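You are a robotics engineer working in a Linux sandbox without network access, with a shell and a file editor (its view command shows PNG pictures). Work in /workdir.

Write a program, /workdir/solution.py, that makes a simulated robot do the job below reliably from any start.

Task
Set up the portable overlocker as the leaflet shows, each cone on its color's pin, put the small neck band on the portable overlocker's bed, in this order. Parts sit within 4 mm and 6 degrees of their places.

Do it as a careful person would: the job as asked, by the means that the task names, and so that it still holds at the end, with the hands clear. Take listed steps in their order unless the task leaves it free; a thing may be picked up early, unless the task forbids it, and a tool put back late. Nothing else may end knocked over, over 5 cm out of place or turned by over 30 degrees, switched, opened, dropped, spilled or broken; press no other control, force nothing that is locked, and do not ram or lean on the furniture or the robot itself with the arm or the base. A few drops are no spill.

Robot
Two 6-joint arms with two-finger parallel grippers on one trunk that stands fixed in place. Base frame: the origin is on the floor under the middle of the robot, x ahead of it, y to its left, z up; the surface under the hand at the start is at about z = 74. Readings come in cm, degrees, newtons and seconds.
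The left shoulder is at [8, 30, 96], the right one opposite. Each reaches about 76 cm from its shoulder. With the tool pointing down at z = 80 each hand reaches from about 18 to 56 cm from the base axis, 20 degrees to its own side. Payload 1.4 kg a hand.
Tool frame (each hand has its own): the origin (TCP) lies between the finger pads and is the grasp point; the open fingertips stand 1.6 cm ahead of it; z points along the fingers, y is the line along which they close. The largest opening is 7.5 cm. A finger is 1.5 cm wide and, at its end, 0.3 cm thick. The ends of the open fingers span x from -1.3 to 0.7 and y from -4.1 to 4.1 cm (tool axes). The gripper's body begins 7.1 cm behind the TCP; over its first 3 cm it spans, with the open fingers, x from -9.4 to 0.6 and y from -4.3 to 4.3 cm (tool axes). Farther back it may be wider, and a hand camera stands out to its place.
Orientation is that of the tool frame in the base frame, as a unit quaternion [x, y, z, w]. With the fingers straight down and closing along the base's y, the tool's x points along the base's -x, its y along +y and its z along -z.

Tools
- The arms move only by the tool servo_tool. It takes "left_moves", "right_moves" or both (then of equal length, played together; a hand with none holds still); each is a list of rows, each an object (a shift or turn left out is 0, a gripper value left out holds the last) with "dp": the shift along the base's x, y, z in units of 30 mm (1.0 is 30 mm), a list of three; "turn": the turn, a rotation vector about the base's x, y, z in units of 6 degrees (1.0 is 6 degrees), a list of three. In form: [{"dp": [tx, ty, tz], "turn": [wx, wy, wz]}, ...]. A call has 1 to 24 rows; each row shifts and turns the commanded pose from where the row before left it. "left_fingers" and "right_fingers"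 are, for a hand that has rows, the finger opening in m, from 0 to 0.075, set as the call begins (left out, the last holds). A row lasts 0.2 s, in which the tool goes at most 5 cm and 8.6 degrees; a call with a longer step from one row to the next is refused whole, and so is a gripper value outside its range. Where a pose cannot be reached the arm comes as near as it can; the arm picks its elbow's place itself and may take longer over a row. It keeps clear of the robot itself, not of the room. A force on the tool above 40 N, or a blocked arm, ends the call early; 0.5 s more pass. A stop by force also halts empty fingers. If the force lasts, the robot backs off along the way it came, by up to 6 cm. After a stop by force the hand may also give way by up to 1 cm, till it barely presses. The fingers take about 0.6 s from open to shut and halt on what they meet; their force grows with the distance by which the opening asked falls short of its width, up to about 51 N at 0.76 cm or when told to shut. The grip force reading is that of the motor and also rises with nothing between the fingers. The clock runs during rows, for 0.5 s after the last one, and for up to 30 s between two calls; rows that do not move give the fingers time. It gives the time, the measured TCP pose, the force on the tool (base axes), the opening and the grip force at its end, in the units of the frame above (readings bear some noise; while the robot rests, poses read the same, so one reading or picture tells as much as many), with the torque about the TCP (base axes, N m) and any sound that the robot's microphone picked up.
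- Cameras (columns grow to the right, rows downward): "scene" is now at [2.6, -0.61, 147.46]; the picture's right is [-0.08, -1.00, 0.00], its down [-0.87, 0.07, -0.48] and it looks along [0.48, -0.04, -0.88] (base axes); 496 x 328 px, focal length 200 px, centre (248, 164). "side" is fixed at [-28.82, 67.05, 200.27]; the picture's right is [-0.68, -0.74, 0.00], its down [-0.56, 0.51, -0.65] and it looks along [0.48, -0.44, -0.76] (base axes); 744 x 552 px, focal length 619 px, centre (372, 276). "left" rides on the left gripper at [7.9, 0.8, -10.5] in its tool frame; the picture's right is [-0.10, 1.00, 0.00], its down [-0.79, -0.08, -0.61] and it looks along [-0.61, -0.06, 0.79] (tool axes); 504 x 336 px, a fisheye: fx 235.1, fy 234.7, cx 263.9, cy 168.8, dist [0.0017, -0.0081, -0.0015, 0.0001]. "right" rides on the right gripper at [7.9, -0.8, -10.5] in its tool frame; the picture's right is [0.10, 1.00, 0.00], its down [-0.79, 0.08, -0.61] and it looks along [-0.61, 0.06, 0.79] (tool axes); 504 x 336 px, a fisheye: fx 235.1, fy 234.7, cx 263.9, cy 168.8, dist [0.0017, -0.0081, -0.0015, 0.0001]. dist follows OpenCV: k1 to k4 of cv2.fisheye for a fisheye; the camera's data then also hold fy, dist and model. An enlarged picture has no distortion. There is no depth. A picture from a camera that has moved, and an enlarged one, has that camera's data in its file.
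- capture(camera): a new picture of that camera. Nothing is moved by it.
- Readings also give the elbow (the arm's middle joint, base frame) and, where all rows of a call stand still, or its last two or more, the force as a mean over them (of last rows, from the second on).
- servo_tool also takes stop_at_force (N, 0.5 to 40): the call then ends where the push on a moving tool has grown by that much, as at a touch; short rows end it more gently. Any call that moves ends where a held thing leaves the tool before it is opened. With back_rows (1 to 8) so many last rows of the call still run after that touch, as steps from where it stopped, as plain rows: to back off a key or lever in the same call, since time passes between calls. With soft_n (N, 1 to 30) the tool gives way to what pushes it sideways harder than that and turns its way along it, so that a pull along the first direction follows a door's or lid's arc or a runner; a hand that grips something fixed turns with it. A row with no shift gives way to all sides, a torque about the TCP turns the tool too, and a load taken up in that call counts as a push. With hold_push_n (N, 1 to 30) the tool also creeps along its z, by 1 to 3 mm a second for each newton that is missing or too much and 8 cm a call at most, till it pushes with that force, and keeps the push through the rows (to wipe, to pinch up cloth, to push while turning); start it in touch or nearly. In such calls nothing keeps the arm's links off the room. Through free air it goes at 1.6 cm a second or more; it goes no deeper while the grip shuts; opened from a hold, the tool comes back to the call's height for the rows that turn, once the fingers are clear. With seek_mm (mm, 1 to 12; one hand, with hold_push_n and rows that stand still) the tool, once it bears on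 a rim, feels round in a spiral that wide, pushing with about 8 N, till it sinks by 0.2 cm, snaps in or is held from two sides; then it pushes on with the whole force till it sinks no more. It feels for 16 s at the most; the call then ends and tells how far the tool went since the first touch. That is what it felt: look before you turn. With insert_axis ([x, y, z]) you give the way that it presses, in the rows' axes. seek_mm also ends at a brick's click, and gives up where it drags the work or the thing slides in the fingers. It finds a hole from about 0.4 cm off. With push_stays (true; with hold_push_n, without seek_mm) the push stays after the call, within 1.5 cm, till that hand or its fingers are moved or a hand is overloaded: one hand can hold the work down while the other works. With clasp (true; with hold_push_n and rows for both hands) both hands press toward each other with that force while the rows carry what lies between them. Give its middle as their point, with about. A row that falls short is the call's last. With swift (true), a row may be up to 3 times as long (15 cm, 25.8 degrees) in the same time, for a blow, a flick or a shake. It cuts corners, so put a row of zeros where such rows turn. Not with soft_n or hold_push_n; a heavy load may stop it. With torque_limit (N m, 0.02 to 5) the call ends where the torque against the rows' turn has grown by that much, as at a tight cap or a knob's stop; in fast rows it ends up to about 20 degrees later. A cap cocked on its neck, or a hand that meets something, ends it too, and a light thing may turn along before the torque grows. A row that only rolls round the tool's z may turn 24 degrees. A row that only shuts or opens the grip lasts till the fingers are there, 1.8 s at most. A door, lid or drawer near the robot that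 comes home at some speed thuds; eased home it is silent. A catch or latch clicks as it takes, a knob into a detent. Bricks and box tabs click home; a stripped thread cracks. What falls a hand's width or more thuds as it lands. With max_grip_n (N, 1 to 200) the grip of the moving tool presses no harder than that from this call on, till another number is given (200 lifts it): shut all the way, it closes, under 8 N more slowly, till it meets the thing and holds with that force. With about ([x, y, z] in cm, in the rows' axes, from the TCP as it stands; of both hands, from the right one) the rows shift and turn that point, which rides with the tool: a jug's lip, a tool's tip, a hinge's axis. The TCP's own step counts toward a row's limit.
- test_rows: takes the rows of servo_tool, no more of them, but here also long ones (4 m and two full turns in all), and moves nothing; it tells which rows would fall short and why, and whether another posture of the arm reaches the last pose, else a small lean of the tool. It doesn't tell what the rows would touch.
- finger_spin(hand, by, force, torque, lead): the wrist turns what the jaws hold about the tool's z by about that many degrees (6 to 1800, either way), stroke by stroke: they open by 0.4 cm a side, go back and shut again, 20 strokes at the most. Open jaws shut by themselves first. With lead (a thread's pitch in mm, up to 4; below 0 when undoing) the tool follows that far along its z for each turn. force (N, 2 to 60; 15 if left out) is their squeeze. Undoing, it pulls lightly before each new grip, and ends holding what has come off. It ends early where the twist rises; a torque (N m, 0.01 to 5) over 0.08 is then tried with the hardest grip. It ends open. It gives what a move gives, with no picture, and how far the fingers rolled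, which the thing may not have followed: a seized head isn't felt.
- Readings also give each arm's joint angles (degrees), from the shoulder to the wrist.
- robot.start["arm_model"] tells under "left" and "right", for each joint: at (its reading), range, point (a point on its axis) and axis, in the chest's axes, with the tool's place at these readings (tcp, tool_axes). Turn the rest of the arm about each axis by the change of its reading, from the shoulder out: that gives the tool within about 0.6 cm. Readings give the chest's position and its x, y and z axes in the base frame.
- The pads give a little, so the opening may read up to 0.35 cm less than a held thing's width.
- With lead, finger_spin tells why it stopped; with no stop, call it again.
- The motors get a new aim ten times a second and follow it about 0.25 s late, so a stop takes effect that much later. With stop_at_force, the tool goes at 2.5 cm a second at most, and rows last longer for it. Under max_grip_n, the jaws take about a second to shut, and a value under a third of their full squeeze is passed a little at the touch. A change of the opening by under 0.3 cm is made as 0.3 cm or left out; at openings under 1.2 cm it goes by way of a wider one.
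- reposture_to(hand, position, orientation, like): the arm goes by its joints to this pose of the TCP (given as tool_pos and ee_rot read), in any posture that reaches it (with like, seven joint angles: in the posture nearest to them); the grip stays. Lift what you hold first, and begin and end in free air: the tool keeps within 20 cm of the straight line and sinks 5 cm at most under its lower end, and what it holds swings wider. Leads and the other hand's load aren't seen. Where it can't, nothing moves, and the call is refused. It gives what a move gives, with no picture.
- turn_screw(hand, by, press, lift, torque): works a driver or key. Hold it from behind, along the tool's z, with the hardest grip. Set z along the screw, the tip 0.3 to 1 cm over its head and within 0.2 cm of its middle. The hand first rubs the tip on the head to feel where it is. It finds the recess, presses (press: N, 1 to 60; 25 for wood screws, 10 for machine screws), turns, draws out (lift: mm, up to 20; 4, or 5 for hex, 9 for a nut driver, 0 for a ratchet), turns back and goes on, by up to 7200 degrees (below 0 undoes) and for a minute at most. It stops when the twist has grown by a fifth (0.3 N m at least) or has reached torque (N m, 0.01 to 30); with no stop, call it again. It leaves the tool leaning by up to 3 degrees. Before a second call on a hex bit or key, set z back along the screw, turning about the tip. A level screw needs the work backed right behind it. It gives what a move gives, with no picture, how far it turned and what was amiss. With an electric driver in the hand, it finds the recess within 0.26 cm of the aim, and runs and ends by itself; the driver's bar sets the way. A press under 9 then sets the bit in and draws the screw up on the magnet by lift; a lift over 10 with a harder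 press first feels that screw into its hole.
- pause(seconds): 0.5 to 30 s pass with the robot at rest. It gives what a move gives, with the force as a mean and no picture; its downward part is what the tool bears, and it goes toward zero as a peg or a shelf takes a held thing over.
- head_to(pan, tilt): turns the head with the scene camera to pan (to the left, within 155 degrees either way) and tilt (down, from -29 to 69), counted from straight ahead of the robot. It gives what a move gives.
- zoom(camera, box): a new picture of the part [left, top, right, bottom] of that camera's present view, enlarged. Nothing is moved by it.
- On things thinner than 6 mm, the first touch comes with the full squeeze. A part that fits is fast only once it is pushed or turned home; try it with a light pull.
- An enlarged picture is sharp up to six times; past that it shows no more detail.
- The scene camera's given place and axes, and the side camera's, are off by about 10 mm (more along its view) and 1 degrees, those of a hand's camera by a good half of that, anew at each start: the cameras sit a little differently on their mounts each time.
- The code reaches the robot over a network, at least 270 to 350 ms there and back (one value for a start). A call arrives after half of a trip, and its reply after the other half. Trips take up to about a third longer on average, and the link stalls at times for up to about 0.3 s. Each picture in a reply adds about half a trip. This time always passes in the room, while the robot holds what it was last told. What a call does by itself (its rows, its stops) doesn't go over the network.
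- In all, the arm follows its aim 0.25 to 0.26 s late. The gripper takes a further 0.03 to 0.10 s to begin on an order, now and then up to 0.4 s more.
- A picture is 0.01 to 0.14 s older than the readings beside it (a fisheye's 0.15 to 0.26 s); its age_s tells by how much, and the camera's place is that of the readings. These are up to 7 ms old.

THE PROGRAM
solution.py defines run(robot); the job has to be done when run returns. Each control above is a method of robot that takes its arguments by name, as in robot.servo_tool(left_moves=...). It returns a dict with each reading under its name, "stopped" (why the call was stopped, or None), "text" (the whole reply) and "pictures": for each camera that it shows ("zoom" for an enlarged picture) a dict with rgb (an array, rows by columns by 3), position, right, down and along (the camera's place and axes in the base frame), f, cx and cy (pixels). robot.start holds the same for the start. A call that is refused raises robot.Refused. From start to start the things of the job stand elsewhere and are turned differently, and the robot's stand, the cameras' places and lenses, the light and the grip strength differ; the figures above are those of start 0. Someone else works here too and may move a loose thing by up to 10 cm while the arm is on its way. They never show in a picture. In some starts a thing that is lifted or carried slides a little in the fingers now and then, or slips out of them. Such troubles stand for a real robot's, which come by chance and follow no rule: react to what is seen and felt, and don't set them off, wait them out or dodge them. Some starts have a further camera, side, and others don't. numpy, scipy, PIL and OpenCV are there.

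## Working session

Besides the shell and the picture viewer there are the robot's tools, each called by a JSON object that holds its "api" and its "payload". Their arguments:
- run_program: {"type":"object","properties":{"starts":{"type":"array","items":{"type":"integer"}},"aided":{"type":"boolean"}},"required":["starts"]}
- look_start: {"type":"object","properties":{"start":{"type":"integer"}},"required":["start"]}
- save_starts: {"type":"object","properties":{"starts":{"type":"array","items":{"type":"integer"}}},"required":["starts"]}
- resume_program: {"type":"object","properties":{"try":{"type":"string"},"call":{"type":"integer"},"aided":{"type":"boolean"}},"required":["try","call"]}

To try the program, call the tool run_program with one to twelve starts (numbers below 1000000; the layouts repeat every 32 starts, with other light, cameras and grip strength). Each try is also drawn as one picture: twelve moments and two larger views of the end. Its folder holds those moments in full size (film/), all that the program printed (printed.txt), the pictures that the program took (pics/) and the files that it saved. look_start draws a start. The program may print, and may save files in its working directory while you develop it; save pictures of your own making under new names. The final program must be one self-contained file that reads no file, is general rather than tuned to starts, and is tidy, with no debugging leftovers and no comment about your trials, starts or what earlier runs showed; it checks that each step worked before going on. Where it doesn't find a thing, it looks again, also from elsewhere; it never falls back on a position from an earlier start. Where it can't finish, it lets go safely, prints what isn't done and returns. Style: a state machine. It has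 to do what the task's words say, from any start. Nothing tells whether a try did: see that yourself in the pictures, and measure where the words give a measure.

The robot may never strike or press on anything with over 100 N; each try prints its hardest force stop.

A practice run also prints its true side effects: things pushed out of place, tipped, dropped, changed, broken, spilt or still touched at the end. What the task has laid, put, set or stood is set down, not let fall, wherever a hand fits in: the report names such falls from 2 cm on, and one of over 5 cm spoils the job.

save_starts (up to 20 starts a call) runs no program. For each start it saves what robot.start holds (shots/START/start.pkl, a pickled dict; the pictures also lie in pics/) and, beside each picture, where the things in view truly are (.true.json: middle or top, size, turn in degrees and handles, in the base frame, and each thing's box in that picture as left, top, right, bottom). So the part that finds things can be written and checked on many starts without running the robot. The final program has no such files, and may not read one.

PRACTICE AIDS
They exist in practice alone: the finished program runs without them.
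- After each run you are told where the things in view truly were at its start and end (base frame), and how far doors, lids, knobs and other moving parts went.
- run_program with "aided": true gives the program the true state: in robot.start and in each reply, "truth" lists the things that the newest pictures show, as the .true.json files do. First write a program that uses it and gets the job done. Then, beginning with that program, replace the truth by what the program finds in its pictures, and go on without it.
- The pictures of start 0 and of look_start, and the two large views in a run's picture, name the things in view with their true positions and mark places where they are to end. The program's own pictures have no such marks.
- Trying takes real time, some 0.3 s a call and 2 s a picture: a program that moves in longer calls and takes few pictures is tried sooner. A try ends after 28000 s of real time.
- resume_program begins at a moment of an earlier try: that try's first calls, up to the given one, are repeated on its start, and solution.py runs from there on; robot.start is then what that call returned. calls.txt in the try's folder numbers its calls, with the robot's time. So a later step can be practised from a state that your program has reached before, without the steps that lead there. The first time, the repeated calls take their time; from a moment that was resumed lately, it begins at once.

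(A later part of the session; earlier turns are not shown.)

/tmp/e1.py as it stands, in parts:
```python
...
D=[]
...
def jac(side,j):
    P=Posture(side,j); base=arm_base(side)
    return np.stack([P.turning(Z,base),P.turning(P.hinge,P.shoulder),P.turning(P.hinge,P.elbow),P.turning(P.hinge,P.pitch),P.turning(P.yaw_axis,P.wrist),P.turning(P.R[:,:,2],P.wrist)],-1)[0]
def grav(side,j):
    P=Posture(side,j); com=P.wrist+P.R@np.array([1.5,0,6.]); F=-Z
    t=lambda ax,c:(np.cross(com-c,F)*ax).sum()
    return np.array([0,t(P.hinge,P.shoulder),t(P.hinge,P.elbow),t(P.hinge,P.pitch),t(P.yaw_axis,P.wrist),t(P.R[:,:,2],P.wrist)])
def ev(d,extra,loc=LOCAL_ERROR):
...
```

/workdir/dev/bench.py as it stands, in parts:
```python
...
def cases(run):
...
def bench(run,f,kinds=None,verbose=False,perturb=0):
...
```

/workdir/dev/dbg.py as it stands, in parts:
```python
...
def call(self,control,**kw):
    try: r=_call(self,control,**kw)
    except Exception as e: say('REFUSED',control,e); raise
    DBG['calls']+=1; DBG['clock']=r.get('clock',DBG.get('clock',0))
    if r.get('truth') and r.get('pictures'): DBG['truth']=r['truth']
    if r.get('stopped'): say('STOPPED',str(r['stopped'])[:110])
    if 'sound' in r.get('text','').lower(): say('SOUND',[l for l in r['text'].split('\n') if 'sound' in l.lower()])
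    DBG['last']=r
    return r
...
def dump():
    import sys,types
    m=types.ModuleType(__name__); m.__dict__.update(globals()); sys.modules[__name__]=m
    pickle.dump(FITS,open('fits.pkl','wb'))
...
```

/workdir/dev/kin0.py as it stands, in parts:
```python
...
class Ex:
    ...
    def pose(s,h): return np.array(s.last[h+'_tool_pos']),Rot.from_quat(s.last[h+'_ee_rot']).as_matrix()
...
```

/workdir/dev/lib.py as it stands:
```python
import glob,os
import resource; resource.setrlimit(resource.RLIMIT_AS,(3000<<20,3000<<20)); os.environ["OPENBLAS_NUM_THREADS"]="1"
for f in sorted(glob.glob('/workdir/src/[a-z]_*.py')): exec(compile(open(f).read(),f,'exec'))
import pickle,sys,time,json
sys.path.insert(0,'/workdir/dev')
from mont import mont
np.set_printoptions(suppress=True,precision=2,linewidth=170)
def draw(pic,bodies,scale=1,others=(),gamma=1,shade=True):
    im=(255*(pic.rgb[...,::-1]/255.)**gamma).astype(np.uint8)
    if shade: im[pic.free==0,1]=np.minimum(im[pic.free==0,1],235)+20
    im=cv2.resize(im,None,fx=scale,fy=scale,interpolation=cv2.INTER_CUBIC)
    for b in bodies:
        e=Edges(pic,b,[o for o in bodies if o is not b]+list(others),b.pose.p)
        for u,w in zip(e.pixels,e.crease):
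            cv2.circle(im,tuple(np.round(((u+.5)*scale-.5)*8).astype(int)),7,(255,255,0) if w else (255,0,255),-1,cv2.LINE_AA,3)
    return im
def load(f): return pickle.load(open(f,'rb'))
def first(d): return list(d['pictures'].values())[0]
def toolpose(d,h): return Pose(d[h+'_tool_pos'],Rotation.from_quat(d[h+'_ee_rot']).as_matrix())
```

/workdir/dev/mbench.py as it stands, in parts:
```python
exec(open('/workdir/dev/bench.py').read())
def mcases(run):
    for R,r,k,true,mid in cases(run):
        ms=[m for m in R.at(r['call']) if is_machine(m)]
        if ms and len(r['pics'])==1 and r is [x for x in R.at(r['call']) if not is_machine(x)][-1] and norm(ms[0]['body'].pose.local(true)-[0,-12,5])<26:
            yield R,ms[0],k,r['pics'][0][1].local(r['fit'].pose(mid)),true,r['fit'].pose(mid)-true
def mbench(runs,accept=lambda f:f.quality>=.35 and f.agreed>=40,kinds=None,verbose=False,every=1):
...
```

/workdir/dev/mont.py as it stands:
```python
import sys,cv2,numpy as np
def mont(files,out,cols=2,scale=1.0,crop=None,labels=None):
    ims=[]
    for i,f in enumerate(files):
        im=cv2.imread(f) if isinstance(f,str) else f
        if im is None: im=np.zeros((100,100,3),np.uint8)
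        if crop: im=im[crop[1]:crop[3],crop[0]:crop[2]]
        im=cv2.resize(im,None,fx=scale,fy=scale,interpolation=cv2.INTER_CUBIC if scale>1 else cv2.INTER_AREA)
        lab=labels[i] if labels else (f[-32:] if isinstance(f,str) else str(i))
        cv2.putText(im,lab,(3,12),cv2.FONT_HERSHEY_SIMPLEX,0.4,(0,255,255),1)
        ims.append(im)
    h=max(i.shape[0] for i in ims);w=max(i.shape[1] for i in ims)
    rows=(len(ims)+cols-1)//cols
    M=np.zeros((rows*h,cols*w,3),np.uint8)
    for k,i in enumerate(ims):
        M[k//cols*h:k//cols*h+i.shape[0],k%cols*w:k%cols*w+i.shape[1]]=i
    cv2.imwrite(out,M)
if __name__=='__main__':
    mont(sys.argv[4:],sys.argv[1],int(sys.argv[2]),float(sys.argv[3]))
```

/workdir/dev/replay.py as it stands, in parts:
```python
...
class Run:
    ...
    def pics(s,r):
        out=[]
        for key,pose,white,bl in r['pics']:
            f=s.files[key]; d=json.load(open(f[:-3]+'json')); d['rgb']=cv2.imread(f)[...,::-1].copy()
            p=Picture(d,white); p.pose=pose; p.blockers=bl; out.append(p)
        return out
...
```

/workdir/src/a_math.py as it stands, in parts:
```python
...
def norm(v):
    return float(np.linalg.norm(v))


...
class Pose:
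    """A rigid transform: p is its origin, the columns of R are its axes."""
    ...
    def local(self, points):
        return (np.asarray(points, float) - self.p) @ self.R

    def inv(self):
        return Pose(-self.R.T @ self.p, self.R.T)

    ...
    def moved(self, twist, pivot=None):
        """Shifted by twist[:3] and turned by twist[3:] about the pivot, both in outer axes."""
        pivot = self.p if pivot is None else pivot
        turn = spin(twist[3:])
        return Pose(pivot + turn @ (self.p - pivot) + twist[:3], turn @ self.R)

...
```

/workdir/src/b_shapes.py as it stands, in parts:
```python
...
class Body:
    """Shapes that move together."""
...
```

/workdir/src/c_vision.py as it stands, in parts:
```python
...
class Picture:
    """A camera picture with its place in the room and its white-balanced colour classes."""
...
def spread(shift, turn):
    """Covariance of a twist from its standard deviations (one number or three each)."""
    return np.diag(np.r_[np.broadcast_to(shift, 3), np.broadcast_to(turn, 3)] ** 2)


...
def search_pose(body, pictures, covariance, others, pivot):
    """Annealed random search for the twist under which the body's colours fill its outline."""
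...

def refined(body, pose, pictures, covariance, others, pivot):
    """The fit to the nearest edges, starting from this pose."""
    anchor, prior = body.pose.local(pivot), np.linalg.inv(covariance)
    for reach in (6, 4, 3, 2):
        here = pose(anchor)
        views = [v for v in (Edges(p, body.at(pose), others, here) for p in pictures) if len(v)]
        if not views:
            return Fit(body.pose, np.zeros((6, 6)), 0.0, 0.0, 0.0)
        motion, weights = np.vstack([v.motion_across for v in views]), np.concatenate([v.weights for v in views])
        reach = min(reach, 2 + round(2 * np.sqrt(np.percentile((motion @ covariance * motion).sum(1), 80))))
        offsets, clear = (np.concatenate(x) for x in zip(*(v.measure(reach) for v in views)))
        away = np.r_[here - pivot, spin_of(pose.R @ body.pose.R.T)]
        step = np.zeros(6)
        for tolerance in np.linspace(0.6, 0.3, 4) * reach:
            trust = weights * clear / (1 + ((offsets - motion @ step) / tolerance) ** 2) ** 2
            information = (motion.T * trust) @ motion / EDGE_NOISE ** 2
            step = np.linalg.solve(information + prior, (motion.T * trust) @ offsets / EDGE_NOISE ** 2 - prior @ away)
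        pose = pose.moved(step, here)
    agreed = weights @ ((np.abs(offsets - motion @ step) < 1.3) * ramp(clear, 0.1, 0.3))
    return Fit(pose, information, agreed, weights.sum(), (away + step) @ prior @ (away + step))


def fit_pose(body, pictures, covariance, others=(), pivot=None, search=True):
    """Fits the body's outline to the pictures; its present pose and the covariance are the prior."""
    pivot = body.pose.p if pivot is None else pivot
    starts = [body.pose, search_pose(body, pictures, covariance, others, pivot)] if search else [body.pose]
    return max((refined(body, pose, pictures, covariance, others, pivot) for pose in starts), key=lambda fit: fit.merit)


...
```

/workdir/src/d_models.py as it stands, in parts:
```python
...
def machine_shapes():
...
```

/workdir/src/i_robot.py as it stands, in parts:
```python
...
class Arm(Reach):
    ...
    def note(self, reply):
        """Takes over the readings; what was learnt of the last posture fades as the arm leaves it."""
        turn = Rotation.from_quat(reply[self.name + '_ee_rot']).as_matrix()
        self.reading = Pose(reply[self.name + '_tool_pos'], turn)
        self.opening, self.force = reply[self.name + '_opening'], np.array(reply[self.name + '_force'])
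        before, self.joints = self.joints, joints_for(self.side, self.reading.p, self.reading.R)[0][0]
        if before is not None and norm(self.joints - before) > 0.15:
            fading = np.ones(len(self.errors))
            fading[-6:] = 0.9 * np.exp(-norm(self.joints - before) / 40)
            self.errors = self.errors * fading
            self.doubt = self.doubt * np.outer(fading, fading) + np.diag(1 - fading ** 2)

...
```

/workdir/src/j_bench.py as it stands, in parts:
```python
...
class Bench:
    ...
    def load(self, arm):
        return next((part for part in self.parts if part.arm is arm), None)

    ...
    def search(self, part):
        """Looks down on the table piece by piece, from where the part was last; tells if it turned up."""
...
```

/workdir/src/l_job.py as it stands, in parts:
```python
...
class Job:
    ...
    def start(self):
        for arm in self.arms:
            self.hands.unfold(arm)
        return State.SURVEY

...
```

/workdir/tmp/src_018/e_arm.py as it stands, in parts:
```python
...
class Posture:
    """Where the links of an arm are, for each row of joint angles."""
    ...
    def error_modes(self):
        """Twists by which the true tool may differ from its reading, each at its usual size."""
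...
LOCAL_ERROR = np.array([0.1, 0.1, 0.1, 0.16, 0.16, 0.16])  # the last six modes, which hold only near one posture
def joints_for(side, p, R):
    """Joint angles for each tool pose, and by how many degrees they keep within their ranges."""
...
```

```bash
cd /workdir && cat > /tmp/e3.py <<'E'
src=open('/tmp/e1.py').read(); exec(src[:src.index('base=[')]); exec(open('/workdir/dev/bench.py').read())
MO={(22,1):[-0.27,-0.19,0.13,-0.37,0.53,-0.01],(22,-1):[.14,.16,.46,.38,.2,-.25]}
import re
for s,di in ((22,0),(16,2)):
    last=None
    R0=Run(f'027_start{s}')
    for l in open(f'/workdir/runs/028_start{s}/log.txt'):
        m=re.search(r'mount (\w+) q(\S+) \[([^]]*)\]',l)
        if m:
            k=(s,1 if m[1]=='left' else -1)
            if float(m[2])>MO.get(('q',k),0): MO['q',k]=float(m[2]); MO[k]=np.array(m[3].split(),float)
    st=pickle.load(open(f'/workdir/shots/{s}/start.pkl','rb'))
    X_={side:ev(D[di+(side<0)],None,LOCAL_ERROR*.6)[1] for side in (1,-1)}
    for R,r,k,true,mid in cases(f'027_start{s}'):
        f=R.files[r['pics'][0][0]]; name=f[:-4].split('_')[-1]
        if name not in('left','right'): continue
        side=1 if name=='left' else -1; p=R.pics(r)[0]
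        rd=Pose(st[name+'_tool_pos'],Rotation.from_quat(st[name+'_ee_rot']).as_matrix()); gm=rd.inv()@Picture(st['pictures'][name]).given
        reading=p.given@gm.inv(); j=joints_for(side,reading.p,reading.R)[0][0]
        if last is not None and norm(j-last)<12: continue
        last=j
        tool=reading.moved(Posture(side,j).error_modes()[0][:,:-6]@X_[side]); cam=tool@gm.moved(np.array(MO[s,side]))
        inc=p.pose.local(r['fit'].pose(mid))
        print(s,r['call'],name,k.ljust(9),j.round(),'was',r['fit'].pose(mid)-true,'full',cam(inc)-true)
E
python /tmp/e3.py
```

```text
22 41 right extension [41. 29. 91. 35. 19. 38.] was [-0.03 -0.16  0.12] full [-0.12 -0.14  0.09]
22 50 right extension [ 68.  49.  59.  43. -13. -19.] was [-0.2  -0.2   0.04] full [ 0.06 -0.13  0.02]
22 63 right extension [ 66.  40.  67.  43. -13. -21.] was [-0.02 -0.06 -0.05] full [ 0.07 -0.08  0.04]
22 75 left catcher   [-48.  59.  46.  59. -16. -45.] was [-0.29 -0.8   0.54] full [-0.19 -0.42  0.28]
22 90 left catcher   [61. 58. 56. 44. -2. -0.] was [-0.29  0.31  0.06] full [0.27 0.23 0.32]
22 110 left catcher   [55. 43. 78. 28. -5. -6.] was [-0.3   0.49  0.12] full [0.19 0.3  0.28]
22 119 left catcher   [-35.  33. 102.  18. -19. -31.] was [-0.09 -0.5   0.21] full [ 0.01 -0.11  0.1 ]
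16 39 right extension [ 5. 33. 83. 43.  2.  4.] was [ 0.48 -0.53  0.13] full [ 0.43 -0.15 -0.11]
16 48 right extension [ 49.  17. 108.  39. -13. -40.] was [-0.26  0.34 -0.09] full [-0.14  0.38 -0.11]
16 74 right catcher   [ 6. 41. 82. 61. 34. 97.] was [-0.53 -0.75  0.23] full [-0.15 -0.4   0.01]
16 88 right catcher   [ -1.  31. 111. -12.  -4.  -5.] was [-0.01 -0.89  0.45] full [ 0.07 -0.39 -0.  ]
16 93 right catcher   [ -2.  34. 117. -22.  -4.  -5.] was [ 0.32 -0.58  0.37] full [ 0.49 -0.15 -0.04]
16 99 right catcher   [ 21.  29. 123. -21.  15.  12.] was [ 0.18 -0.44  0.3 ] full [ 0.29 -0.08  0.02]
16 144 right catcher   [ 20.  30. 128. -33.  16.  14.] was [ 0.13 -0.07 -0.05] full [ 0.21 -0.12 -0.21]
16 182 right catcher   [ 25.  20. 143. -40.  19.  15.] was [-0.03  0.04  0.12] full [ 0.05  0.01 -0.03]
16 193 left holder    [-12.  -0. 139.  21.  -2.  -6.] was [-0.22  0.06  0.1 ] full [-0.18 -0.07  0.02]
16 195 left holder    [-12.   9. 140.  10.  -2.  -5.] was [-0.25  0.07  0.09] full [-0.16  0.05 -0.01]
16 201 left holder    [-18.  48.  55.  55.   1.   4.] was [-0.11  0.11  0.01] full [-0.09 -0.12  0.09]
16 212 left holder    [-17.  41.  76.  40.   2.   4.] was [-0.06  0.14 -0.04] full [-0.02  0.05  0.03]
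16 223 left holder    [ 24.  16. 121.  37.   6. -21.] was [-0.26  0.16  0.14] full [-0.05  0.2   0.04]
16 232 left holder    [-20.  40.  68.  61.  -3. -17.] was [-0.04  0.13  0.01] full [-0.03  0.05  0.  ]
16 246 left holder    [-20.  38.  80.  50.  -3. -18.] was [-0.05  0.1   0.02] full [-0.07 -0.18  0.09]
16 257 left holder    [  8.  -5. 141.  33.  -1.  -0.] was [-0.22  0.12  0.04] full [-0.07  0.19 -0.03]
16 259 left holder    [  9.   3. 145.  21.  -1.  -0.] was [-0.25  0.13  0.1 ] full [-0.15  0.13  0.01]
16 265 left holder    [-26.  18. 101.  49.  -1.  -4.] was [ 0.01  0.   -0.03] full [-0.07 -0.14 -0.05]
16 291 left holder    [-14.  -4. 141.  33.  -1.  -3.] was [-0.19  0.02  0.02] full [-0.09 -0.04 -0.02]
16 294 left holder    [-14.   5. 144.  21.  -1.  -3.] was [-0.22  0.02  0.02] full [-0.11  0.02 -0.02]
16 301 left holder    [-31.   5. 116.  47.  -1.  -9.] was [-0.03 -0.04  0.01] full [-0.06 -0.08  0.02]
16 326 left cone      [ -9.  11. 112.  37.  -1.  -2.] was [-0.14  0.05  0.03] full [-0.09 -0.11 -0.04]
16 334 left cone      [-17.  53.  32.  74.   1.   4.] was [-0.12  0.06  0.04] full [-0.15 -0.21  0.02]
16 348 left cone      [-18.  43.  59.  58.   1.   4.] was [-0.12  0.1   0.07] full [-0.08 -0.05  0.09]
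16 359 left cone      [  6.  57.  51.  49. -11. -25.] was [-0.28  0.49  0.08] full [-0.06  0.3   0.14]
16 370 left cone      [ 51.  16. 129.  29.  23.  81.] was [-0.23  0.24  0.18] full [-0.14  0.3   0.11]
16 388 left cone      [ 16.  48.  90.  74. -30.  38.] was [-0.22  0.23  0.25] full [-0.2   0.36  0.3 ]
16 398 left cone      [-20.   5. 118.   6.   1.   1.] was [ 0.04  0.07 -0.  ] full [ 0.02 -0.04  0.  ]
16 408 left cone      [-20.  -2. 140. -12.   1.   1.] was [-0.07  0.03  0.03] full [-0.09  0.01  0.01]
16 419 left cone      [  8.  19. 101.  40.   1.   4.] was [-0.16  0.15 -0.02] full [-0.01  0.19 -0.06]
16 427 left cone      [-26.   7. 102.  50.  -1.  -4.] was [-0.12  0.08 -0.05] full [-0.17 -0.04 -0.08]
16 441 left cone      [-26.   4. 112.  43.  -1.  -4.] was [ 0.01  0.04 -0.02] full [-0.02 -0.09  0.01]
16 452 left cone      [-7. 29. 86. 44.  2.  4.] was [-0.05  0.12 -0.1 ] full [-0.   -0.13 -0.14]
16 462 left cone      [-31.  -5. 114.  51.   1.   1.] was [-0.13  0.04 -0.06] full [-0.15 -0.01 -0.05]
16 477 left cone      [-32. -10. 126.  43.   0.   1.] was [-0.02 -0.01  0.07] full [-0.06 -0.15  0.09]
16 488 right tree      [-37.  33.  89.  42. -75. -76.] was [ 0.1   0.07 -0.08] full [ 0.28  0.02 -0.45]
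16 490 right tree      [-34.  34.  98.  19. -74. -64.] was [ 0.04  0.08 -0.09] full [ 0.09 -0.   -0.49]
16 497 right tree      [ 52.  26. 107. -29.   3.  -0.] was [ 0.29  0.36 -0.23] full [ 0.22  0.24 -0.34]
16 503 left tree      [-1. 36. 82. 72. 42. 96.] was [ 0.22  0.48 -0.22] full [ 0.09  0.35 -0.21]
16 515 right tree      [ 51.  25. 107. -30.   1.   1.] was [ 0.24  0.43 -0.19] full [ 0.17  0.3  -0.3 ]
16 546 right tree      [ 51.  21. 129. -45.   2.   1.] was [-0.18  0.01  0.04] full [-0.27 -0.14  0.17]
```

```bash
cd /workdir && cat > /tmp/e4.py <<'E'
src=open('/tmp/e3.py').read()
src=src.replace("    X_={side","    #").replace("        tool=reading.moved","        OBS.append((di+(side<0),side,j,reading,gm.moved(np.array(MO[s,side])),p.pose.local(r['fit'].pose(mid)),true,k)); continue\n        tool=reading.moved")
OBS=[]; exec(src); pickle.dump([(a,b,c,(d.p,d.R),(e.p,e.R),f,g,h) for a,b,c,d,e,f,g,h in OBS],open('/tmp/obs.pkl','wb'))
E
python /tmp/e4.py; cat > /tmp/e5.py <<'E'
src=open('/tmp/e1.py').read(); exec(src[:src.index('base=[')])
OBS=[(a,b,c,Pose(*d),Pose(*e),f,g,h) for a,b,c,d,e,f,g,h in pickle.load(open('/tmp/obs.pkl','rb')) if h!='tree']
C={0:(38.2,37),1:(43.1,12.5),2:(43.6,13.1)}
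for k,d in enumerate(D):
    for l in d:
        P=Posture(l['side'],l['j']); l['cam']=P.p[0]+P.R[0]@[7.9,.8*l['side'],-10.5]-np.array([*C[k//2],74])-[-2,-8,6]
def model(side,j,o):
    M=Posture(side,j).error_modes()[0][:,:-6]; J=jac(side,j); mean=np.zeros(6)
    if o.get('sag'):
        a,b=J[:,1]*np.sin(np.radians(j[1])),J[:,4]*grav(side,j)[4]/3
        M=np.c_[M,.15*a,.12*b]; mean=o['sag']*a+.22*b
    return M,mean
def trial(n,o):
    errs=[];sds=[];vv=[]
    for k,d in enumerate(D):
        MM=[model(l['side'],l['j'],o) for l in d]; x=np.zeros(MM[0][0].shape[1]); P=np.eye(len(x)); used=[]
        for it in range(n):
            i=max((i for i in range(len(d)) if i not in used),key=lambda i:np.trace((MM[i][0]@P@MM[i][0].T)*np.diag([1,1,1,*[o.get('rw',1)]*3]))); used.append(i); l=d[i]; M,mu=MM[i]
            N=np.linalg.inv(l['info'])*o.get('nf',1)+np.diag((LOCAL_ERROR*o.get('loc',1))**2); K=P@M.T@np.linalg.inv(M@P@M.T+N)
            x=x+K@(l['tw']-np.r_[o.get('scale',0)/100*l['cam'],0,0,0]-mu-M@x); P=P-K@M@P
        for kk,side,j,rd,mt,inc,true,kind in OBS:
            if kk==k:
                M,mu=model(side,j,o); errs.append((rd.moved(M@x+mu)@mt)(inc)-true); sds.append(np.sqrt(np.diag(M@P@M.T))[:3]); vv.append(kind=='catcher')
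    e=np.array(errs); print(n,o,'rms',np.sqrt((e**2).mean(0)),'catcher',np.sqrt((e[vv]**2).mean(0)),'mean',e.mean(0),'max',np.abs(e).max(0),'claimed',np.mean(sds,0))
for n in (4,6,8,12,30): trial(n,{})
for n in (4,8,12): trial(n,{'sag':.25})
for sc in (.5,1,1.5):
  for n in (4,8,12): trial(n,{'sag':.25,'scale':sc})
E
python /tmp/e5.py
```

```text
4 {} rms [0.14 0.2  0.12] catcher [0.19 0.22 0.15] mean [ 0.   -0.05 -0.04] max [0.43 0.47 0.33] claimed [0.13 0.13 0.14]
6 {} rms [0.13 0.19 0.12] catcher [0.2  0.22 0.16] mean [ 0.01 -0.05 -0.04] max [0.42 0.44 0.27] claimed [0.12 0.11 0.12]
8 {} rms [0.13 0.19 0.12] catcher [0.19 0.22 0.18] mean [ 0.01 -0.05 -0.02] max [0.41 0.41 0.29] claimed [0.1  0.09 0.1 ]
12 {} rms [0.12 0.19 0.12] catcher [0.19 0.25 0.18] mean [-0.   -0.07 -0.03] max [0.37 0.4  0.29] claimed [0.09 0.08 0.08]
30 {} rms [0.14 0.19 0.1 ] catcher [0.2  0.27 0.16] mean [-0.02 -0.05  0.01] max [0.43 0.42 0.3 ] claimed [0.06 0.06 0.06]
4 {'sag': 0.25} rms [0.16 0.17 0.12] catcher [0.19 0.14 0.18] mean [-0.08 -0.08 -0.05] max [0.38 0.39 0.35] claimed [0.15 0.13 0.14]
8 {'sag': 0.25} rms [0.13 0.17 0.11] catcher [0.17 0.18 0.18] mean [-0.05 -0.09 -0.05] max [0.31 0.37 0.38] claimed [0.1 0.1 0.1]
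12 {'sag': 0.25} rms [0.13 0.16 0.1 ] catcher [0.17 0.15 0.16] mean [-0.03 -0.07 -0.05] max [0.29 0.38 0.34] claimed [0.09 0.08 0.09]
4 {'sag': 0.25, 'scale': 0.5} rms [0.14 0.21 0.18] catcher [0.23 0.14 0.21] mean [ 0.01 -0.1  -0.15] max [0.4  0.51 0.4 ] claimed [0.15 0.13 0.14]
8 {'sag': 0.25, 'scale': 0.5} rms [0.13 0.21 0.18] catcher [0.22 0.18 0.22] mean [ 0.05 -0.11 -0.16] max [0.39 0.47 0.43] claimed [0.1 0.1 0.1]
12 {'sag': 0.25, 'scale': 0.5} rms [0.15 0.2  0.18] catcher [0.24 0.17 0.2 ] mean [ 0.06 -0.1  -0.16] max [0.46 0.48 0.38] claimed [0.09 0.08 0.09]
4 {'sag': 0.25, 'scale': 1} rms [0.19 0.26 0.26] catcher [0.31 0.15 0.26] mean [ 0.11 -0.12 -0.25] max [0.48 0.64 0.45] claimed [0.15 0.13 0.14]
8 {'sag': 0.25, 'scale': 1} rms [0.2  0.27 0.28] catcher [0.32 0.19 0.27] mean [ 0.14 -0.14 -0.26] max [0.56 0.58 0.48] claimed [0.1 0.1 0.1]
12 {'sag': 0.25, 'scale': 1} rms [0.22 0.25 0.28] catcher [0.34 0.2  0.25] mean [ 0.16 -0.13 -0.27] max [0.62 0.58 0.44] claimed [0.09 0.08 0.09]
4 {'sag': 0.25, 'scale': 1.5} rms [0.27 0.31 0.36] catcher [0.42 0.17 0.32] mean [ 0.2  -0.14 -0.35] max [0.63 0.77 0.52] claimed [0.15 0.13 0.14]
8 {'sag': 0.25, 'scale': 1.5} rms [0.29 0.33 0.38] catcher [0.43 0.22 0.33] mean [ 0.23 -0.16 -0.37] max [0.72 0.69 0.54] claimed [0.1 0.1 0.1]
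12 {'sag': 0.25, 'scale': 1.5} rms [0.31 0.31 0.39] catcher [0.46 0.23 0.31] mean [ 0.25 -0.15 -0.37] max [0.79 0.67 0.55] claimed [0.09 0.08 0.09]
```

```bash
cd /workdir && cat > /tmp/b5.py <<'E'
exec(open('/workdir/dev/mbench.py').read())
import sys
_s=open('/workdir/src/c_vision.py').read(); _r=_s[_s.index('def refined'):_s.index('def fit_pose')]
exec(_r.replace('def refined','def refined12').replace('(6, 4, 3, 2)','(12, 7, 4, 3, 2)'))
rows=[]; shapes=machine_shapes()
for run in sys.argv[2:]:
    last=None
    for n,(R,m,k,incam,true,was) in enumerate(mcases(run)):
        p=R.pics(m)[0]; b=Body(shapes,m['body'].pose)
        if last is not None and norm(p.pose.p-last)<1.5 and n%4: continue
        last=p.pose.p
        wide=m['cov']+spread(.35,.4); out=[]
        for f in (refined(b,b.pose,[p],m['cov'],m['others'],m['pivot']),refined(b,b.pose,[p],wide,m['others'],m['pivot']),refined12(b,b.pose,[p],wide,m['others'],m['pivot']),
                  refined(b,search_pose(b,[p],wide,m['others'],m['pivot']),[p],wide,m['others'],m['pivot'])):
            out.append((*((b.pose@f.pose.inv()@p.pose)(incam)-true),f.quality,f.agreed,f.merit))
        rows.append((run,m['call'],k,p.pose(incam)-true,np.array(out)))
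pickle.dump(rows,open(sys.argv[1],'wb'))
E
sed -i 's/and len(r\[.pics.\])==1 and r is/and R.files[r["pics"][0][0]]==R.files[ms[0]["pics"][0][0]] and r is/' dev/mbench.py
sed -i "s/ms=\[m for m in R.at(r\['call'\]) if is_machine(m)\]/ms=[m for c in (0,1) for m in R.at(r['call']-c) if is_machine(m) and m['pics'][0][0]==r['pics'][0][0]]/" dev/mbench.py
(time python /tmp/b5.py /tmp/r1.pkl 027_start16 027_start22 025_start4 021) 2>&1 | tail -4 & (python /tmp/b5.py /tmp/r2.pkl 027_start4 027_start25 025_start22 025_start25 025_start16 2>&1 | tail -3); wait
```

```text
real	0m37.841s
user	0m37.276s
sys	0m0.338s
```

```bash
cd /workdir && cat > /tmp/b6.py <<'E'
import pickle,numpy as np
np.set_printoptions(suppress=True,precision=2,linewidth=200)
rows=pickle.load(open('/tmp/r1.pkl','rb'))+pickle.load(open('/tmp/r2.pkl','rb'))
def ev(name,pick):
    res={}
    for run,call,k,e0,o in rows:
        i=pick(o); res.setdefault(k,[]).append((*(e0 if i is None else o[i,:3]),i is not None))
    print(name.ljust(14),*[f'| {k[:4]} {len(v)} xy {np.sqrt((np.array(v)[:,:2]**2).sum(1).mean()):.2f} max {np.hypot(*np.array(v)[:,:2].T).max():.2f} z {np.sqrt((np.array(v)[:,2]**2).mean()):.2f} a{np.array(v)[:,3].mean():.1f}' for k,v in sorted(res.items())])
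ok=lambda r:r[3]>=.3 and r[4]>=25
ev('none',lambda o:None)
for i in range(4): ev(f'only{i}',lambda o:i if ok(o[i]) else None)
for S in ([1],[2],[3],[2,3]):
  for m in (.05,.12):
    def pick(o):
        i=max(S,key=lambda i:o[i,5])
        return i if o[i,3]>o[0,3]+m and o[i,3]>.35 and o[i,4]>35 else 0 if ok(o[0]) else None
    ev(f'{S} {m}',pick)
for run,call,k,e0,o in rows:
    if k in('catcher','extension') and max(np.hypot(*o[:,:2].T))>.3: print(run,call,k[:3],e0,*[f'|{r[:3]} q{r[3]:.2f} n{r[4]:.0f}' for r in o[[0,2,3]]])
E
python /tmp/b6.py
```

```text
none           | catc 76 xy 0.28 max 0.69 z 0.19 a0.0 | cone 77 xy 0.12 max 0.25 z 0.07 a0.0 | exte 37 xy 0.27 max 0.83 z 0.16 a0.0 | hold 84 xy 0.46 max 3.97 z 1.03 a0.0 | tree 7 xy 0.33 max 0.49 z 0.24 a0.0
only0          | catc 76 xy 0.26 max 0.69 z 0.18 a0.8 | cone 77 xy 0.09 max 0.20 z 0.05 a1.0 | exte 37 xy 0.25 max 0.82 z 0.17 a1.0 | hold 84 xy 0.43 max 3.88 z 1.02 a1.0 | tree 7 xy 0.29 max 0.49 z 0.20 a0.4
only1          | catc 76 xy 0.27 max 0.69 z 0.20 a0.9 | cone 77 xy 0.09 max 0.19 z 0.06 a1.0 | exte 37 xy 0.27 max 0.83 z 0.17 a1.0 | hold 84 xy 0.43 max 3.88 z 1.02 a1.0 | tree 7 xy 0.31 max 0.49 z 0.20 a0.4
only2          | catc 76 xy 0.17 max 0.56 z 0.18 a1.0 | cone 77 xy 0.09 max 0.19 z 0.06 a1.0 | exte 37 xy 0.28 max 0.83 z 0.17 a1.0 | hold 84 xy 0.43 max 3.88 z 1.02 a1.0 | tree 7 xy 0.32 max 0.49 z 0.20 a0.4
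only3          | catc 76 xy 0.17 max 0.56 z 0.18 a1.0 | cone 77 xy 0.09 max 0.19 z 0.06 a1.0 | exte 37 xy 0.27 max 0.82 z 0.17 a1.0 | hold 84 xy 0.43 max 3.88 z 1.02 a1.0 | tree 7 xy 0.30 max 0.49 z 0.20 a0.4
[1] 0.05       | catc 76 xy 0.26 max 0.69 z 0.20 a0.8 | cone 77 xy 0.09 max 0.20 z 0.06 a1.0 | exte 37 xy 0.26 max 0.82 z 0.17 a1.0 | hold 84 xy 0.43 max 3.88 z 1.02 a1.0 | tree 7 xy 0.31 max 0.49 z 0.20 a0.4
[1] 0.12       | catc 76 xy 0.26 max 0.69 z 0.19 a0.8 | cone 77 xy 0.09 max 0.20 z 0.05 a1.0 | exte 37 xy 0.26 max 0.82 z 0.17 a1.0 | hold 84 xy 0.43 max 3.88 z 1.02 a1.0 | tree 7 xy 0.29 max 0.49 z 0.20 a0.4
[2] 0.05       | catc 76 xy 0.15 max 0.56 z 0.17 a1.0 | cone 77 xy 0.09 max 0.20 z 0.06 a1.0 | exte 37 xy 0.26 max 0.82 z 0.17 a1.0 | hold 84 xy 0.43 max 3.88 z 1.02 a1.0 | tree 7 xy 0.31 max 0.49 z 0.20 a0.4
[2] 0.12       | catc 76 xy 0.14 max 0.53 z 0.16 a1.0 | cone 77 xy 0.09 max 0.20 z 0.05 a1.0 | exte 37 xy 0.26 max 0.82 z 0.17 a1.0 | hold 84 xy 0.43 max 3.88 z 1.02 a1.0 | tree 7 xy 0.29 max 0.49 z 0.20 a0.4
[3] 0.05       | catc 76 xy 0.14 max 0.56 z 0.17 a1.0 | cone 77 xy 0.09 max 0.20 z 0.06 a1.0 | exte 37 xy 0.26 max 0.82 z 0.17 a1.0 | hold 84 xy 0.43 max 3.88 z 1.02 a1.0 | tree 7 xy 0.31 max 0.49 z 0.20 a0.4
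[3] 0.12       | catc 76 xy 0.14 max 0.53 z 0.16 a1.0 | cone 77 xy 0.09 max 0.20 z 0.05 a1.0 | exte 37 xy 0.26 max 0.82 z 0.17 a1.0 | hold 84 xy 0.43 max 3.88 z 1.02 a1.0 | tree 7 xy 0.29 max 0.49 z 0.20 a0.4
[2, 3] 0.05    | catc 76 xy 0.14 max 0.56 z 0.17 a1.0 | cone 77 xy 0.09 max 0.20 z 0.06 a1.0 | exte 37 xy 0.26 max 0.82 z 0.17 a1.0 | hold 84 xy 0.43 max 3.88 z 1.02 a1.0 | tree 7 xy 0.31 max 0.49 z 0.20 a0.4
[2, 3] 0.12    | catc 76 xy 0.14 max 0.53 z 0.16 a1.0 | cone 77 xy 0.09 max 0.20 z 0.05 a1.0 | exte 37 xy 0.26 max 0.82 z 0.17 a1.0 | hold 84 xy 0.43 max 3.88 z 1.02 a1.0 | tree 7 xy 0.29 max 0.49 z 0.20 a0.4
027_start16 48 ext [-0.08  0.29 -0.02] |[-0.26  0.34 -0.09] q0.72 n114 |[-0.19  0.44 -0.15] q0.73 n116 |[-0.19  0.44 -0.16] q0.74 n118
027_start16 62 ext [ 0.01 -0.18  0.06] |[ 0.05 -0.02 -0.05] q0.68 n162 |[ 0.   -0.46  0.  ] q0.61 n145 |[ 0.06  0.09 -0.06] q0.68 n162
027_start16 99 cat [ 0.18 -0.44  0.3 ] |[ 0.17 -0.11  0.22] q0.30 n48 |[0.28 0.23 0.14] q0.51 n81 |[0.27 0.23 0.15] q0.51 n82
027_start16 114 cat [-0.09 -0.61  0.24] |[-0.13 -0.29  0.11] q0.27 n38 |[ 0.07  0.08 -0.04] q0.53 n75 |[ 0.06  0.08 -0.02] q0.53 n75
027_start16 154 cat [ 0.14 -0.16  0.01] |[ 0.15 -0.01  0.01] q0.29 n41 |[ 0.24  0.29 -0.07] q0.51 n76 |[ 0.25  0.29 -0.08] q0.52 n77
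027_start16 174 cat [ 0.22 -0.07  0.01] |[ 0.2  -0.06 -0.01] q0.30 n43 |[ 0.28  0.24 -0.08] q0.38 n53 |[ 0.27  0.23 -0.07] q0.40 n54
027_start22 119 cat [-0.09 -0.5   0.21] |[-0.03 -0.45  0.16] q0.15 n21 |[ 0.1   0.03 -0.  ] q0.41 n61 |[0.05 0.05 0.06] q0.41 n61
027_start22 136 cat [-0.11 -0.57  0.31] |[-0.   -0.67  0.18] q0.16 n21 |[0.12 0.07 0.04] q0.45 n65 |[0.11 0.07 0.05] q0.45 n66
027_start22 156 cat [-0.17 -0.65  0.28] |[-0.1  -0.68  0.15] q0.15 n20 |[ 0.07  0.1  -0.02] q0.46 n68 |[0.04 0.11 0.01] q0.48 n67
027_start22 176 cat [-0.12 -0.68  0.31] |[ 0.   -0.73  0.23] q0.15 n19 |[0.13 0.01 0.08] q0.44 n64 |[0.09 0.03 0.13] q0.45 n65
027_start22 197 cat [-0.16 -0.6   0.25] |[-0.05 -0.63  0.14] q0.15 n20 |[ 0.12  0.13 -0.04] q0.43 n60 |[ 0.13  0.13 -0.04] q0.44 n60
027_start22 226 cat [-0.1  -0.51  0.4 ] |[-0.06 -0.48  0.26] q0.16 n22 |[0.07 0.05 0.13] q0.42 n61 |[0.07 0.05 0.13] q0.42 n61
027_start22 247 cat [-0.13 -0.53  0.33] |[-0.1  -0.68  0.23] q0.13 n18 |[0.03 0.08 0.09] q0.44 n64 |[0.02 0.08 0.1 ] q0.44 n64
027_start22 268 cat [-0.09 -0.54  0.32] |[-0.04 -0.66  0.2 ] q0.14 n20 |[0.1  0.08 0.06] q0.45 n64 |[0.04 0.1  0.11] q0.46 n66
027_start22 289 cat [-0.14 -0.59  0.44] |[-0.11 -0.55  0.33] q0.14 n20 |[0.02 0.01 0.19] q0.49 n73 |[-0.01  0.02  0.24] q0.51 n75
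021 57 ext [-0.02  0.17 -0.15] |[ 0.    0.3  -0.23] q0.72 n178 |[ 0.02  0.3  -0.24] q0.72 n176 |[ 0.02  0.31 -0.24] q0.72 n174
021 79 cat [ 0.34 -0.02 -0.07] |[ 0.52  0.05 -0.06] q0.41 n73 |[ 0.51  0.22 -0.05] q0.47 n84 |[ 0.52  0.23 -0.05] q0.46 n83
021 83 cat [ 0.21 -0.05 -0.02] |[ 0.38 -0.02 -0.01] q0.42 n60 |[0.33 0.01 0.01] q0.43 n62 |[0.33 0.01 0.01] q0.43 n62
027_start4 165 cat [-0.03  0.02  0.1 ] |[-0.04  0.11  0.22] q0.41 n79 |[-0.09  0.34  0.03] q0.39 n79 |[-0.1   0.32  0.05] q0.41 n81
027_start4 195 cat [-0.04  0.14  0.2 ] |[-0.04  0.11  0.12] q0.43 n80 |[-0.13  0.3  -0.07] q0.41 n79 |[-0.13  0.3  -0.06] q0.41 n80
027_start4 236 cat [-0.07  0.13  0.13] |[-0.04  0.13  0.12] q0.42 n86 |[-0.08  0.3  -0.06] q0.37 n77 |[-0.05  0.42 -0.15] q0.36 n74
025_start22 87 ext [0.   0.15 0.04] |[-0.03  0.14 -0.02] q0.71 n60 |[ 0.01  0.32 -0.06] q0.66 n55 |[ 0.    0.16 -0.06] q0.68 n58
025_start25 48 ext [-0.23  0.15  0.1 ] |[-0.19  0.11  0.04] q0.75 n103 |[-0.16  0.21 -0.05] q0.75 n102 |[-0.15  0.33 -0.16] q0.75 n101
025_start25 56 ext [-0.04  0.26 -0.21] |[-0.01  0.39 -0.25] q0.72 n168 |[ 0.01  0.49 -0.3 ] q0.75 n178 |[ 0.01  0.49 -0.3 ] q0.77 n178
025_start16 82 ext [-0.02  0.08 -0.04] |[-0.13  0.24 -0.09] q0.80 n110 |[-0.13  0.3  -0.13] q0.82 n117 |[-0.13  0.31 -0.11] q0.82 n118
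025_start16 94 ext [-0.09  0.25 -0.12] |[-0.06  0.25 -0.14] q0.81 n110 |[-0.06  0.36 -0.17] q0.79 n112 |[-0.1   0.31 -0.13] q0.81 n113
025_start16 98 ext [-0.06  0.31 -0.27] |[-0.04  0.45 -0.37] q0.76 n209 |[-0.02  0.48 -0.39] q0.76 n207 |[-0.02  0.48 -0.38] q0.76 n206
025_start16 102 ext [-0.04  0.83 -0.53] |[-0.05  0.82 -0.54] q0.83 n210 |[-0.06  0.83 -0.52] q0.83 n209 |[-0.07  0.82 -0.52] q0.83 n213
025_start16 117 ext [ 0.02 -0.32 -0.14] |[ 0.04 -0.25 -0.16] q0.80 n49 |[-0.29  0.13  0.04] q0.73 n53 |[-0.26  0.09  0.04] q0.74 n49
025_start16 129 ext [ 0.02 -0.14 -0.12] |[ 0.08 -0.13 -0.1 ] q0.54 n28 |[-0.36  0.32  0.11] q0.72 n40 |[-0.36  0.33  0.12] q0.74 n41
025_start16 145 ext [ 0.13 -0.23 -0.12] |[ 0.04 -0.31 -0.15] q0.81 n100 |[-0.02 -0.26 -0.12] q0.79 n98 |[-0.02 -0.26 -0.12] q0.80 n99
```

```bash
cd /workdir && ls runs/027_start16/o05[0-2]*tree*; python dev/mont.py /tmp/m.png 3 0.55 runs/027_start16/o0515_tree0.jpg runs/027_start16/o0526_tree{0,1,2,3}.jpg runs/027_start16/o0503_tree0.jpg
```

```text
runs/027_start16/o0503_tree0.jpg
runs/027_start16/o0503_tree1.jpg
runs/027_start16/o0503_tree2.jpg
runs/027_start16/o0503_tree3.jpg
runs/027_start16/o0515_tree0.jpg
runs/027_start16/o0519_tree0.jpg
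runs/027_start16/o0519_tree1.jpg
runs/027_start16/o0519_tree2.jpg
runs/027_start16/o0526_tree0.jpg
runs/027_start16/o0526_tree1.jpg
runs/027_start16/o0526_tree2.jpg[ WARN:0@0.029] global loadsave.cpp:275 findDecoder imread_('runs/027_start16/o0526_tree3.jpg'): can't open/read file: check file path/integrity
```

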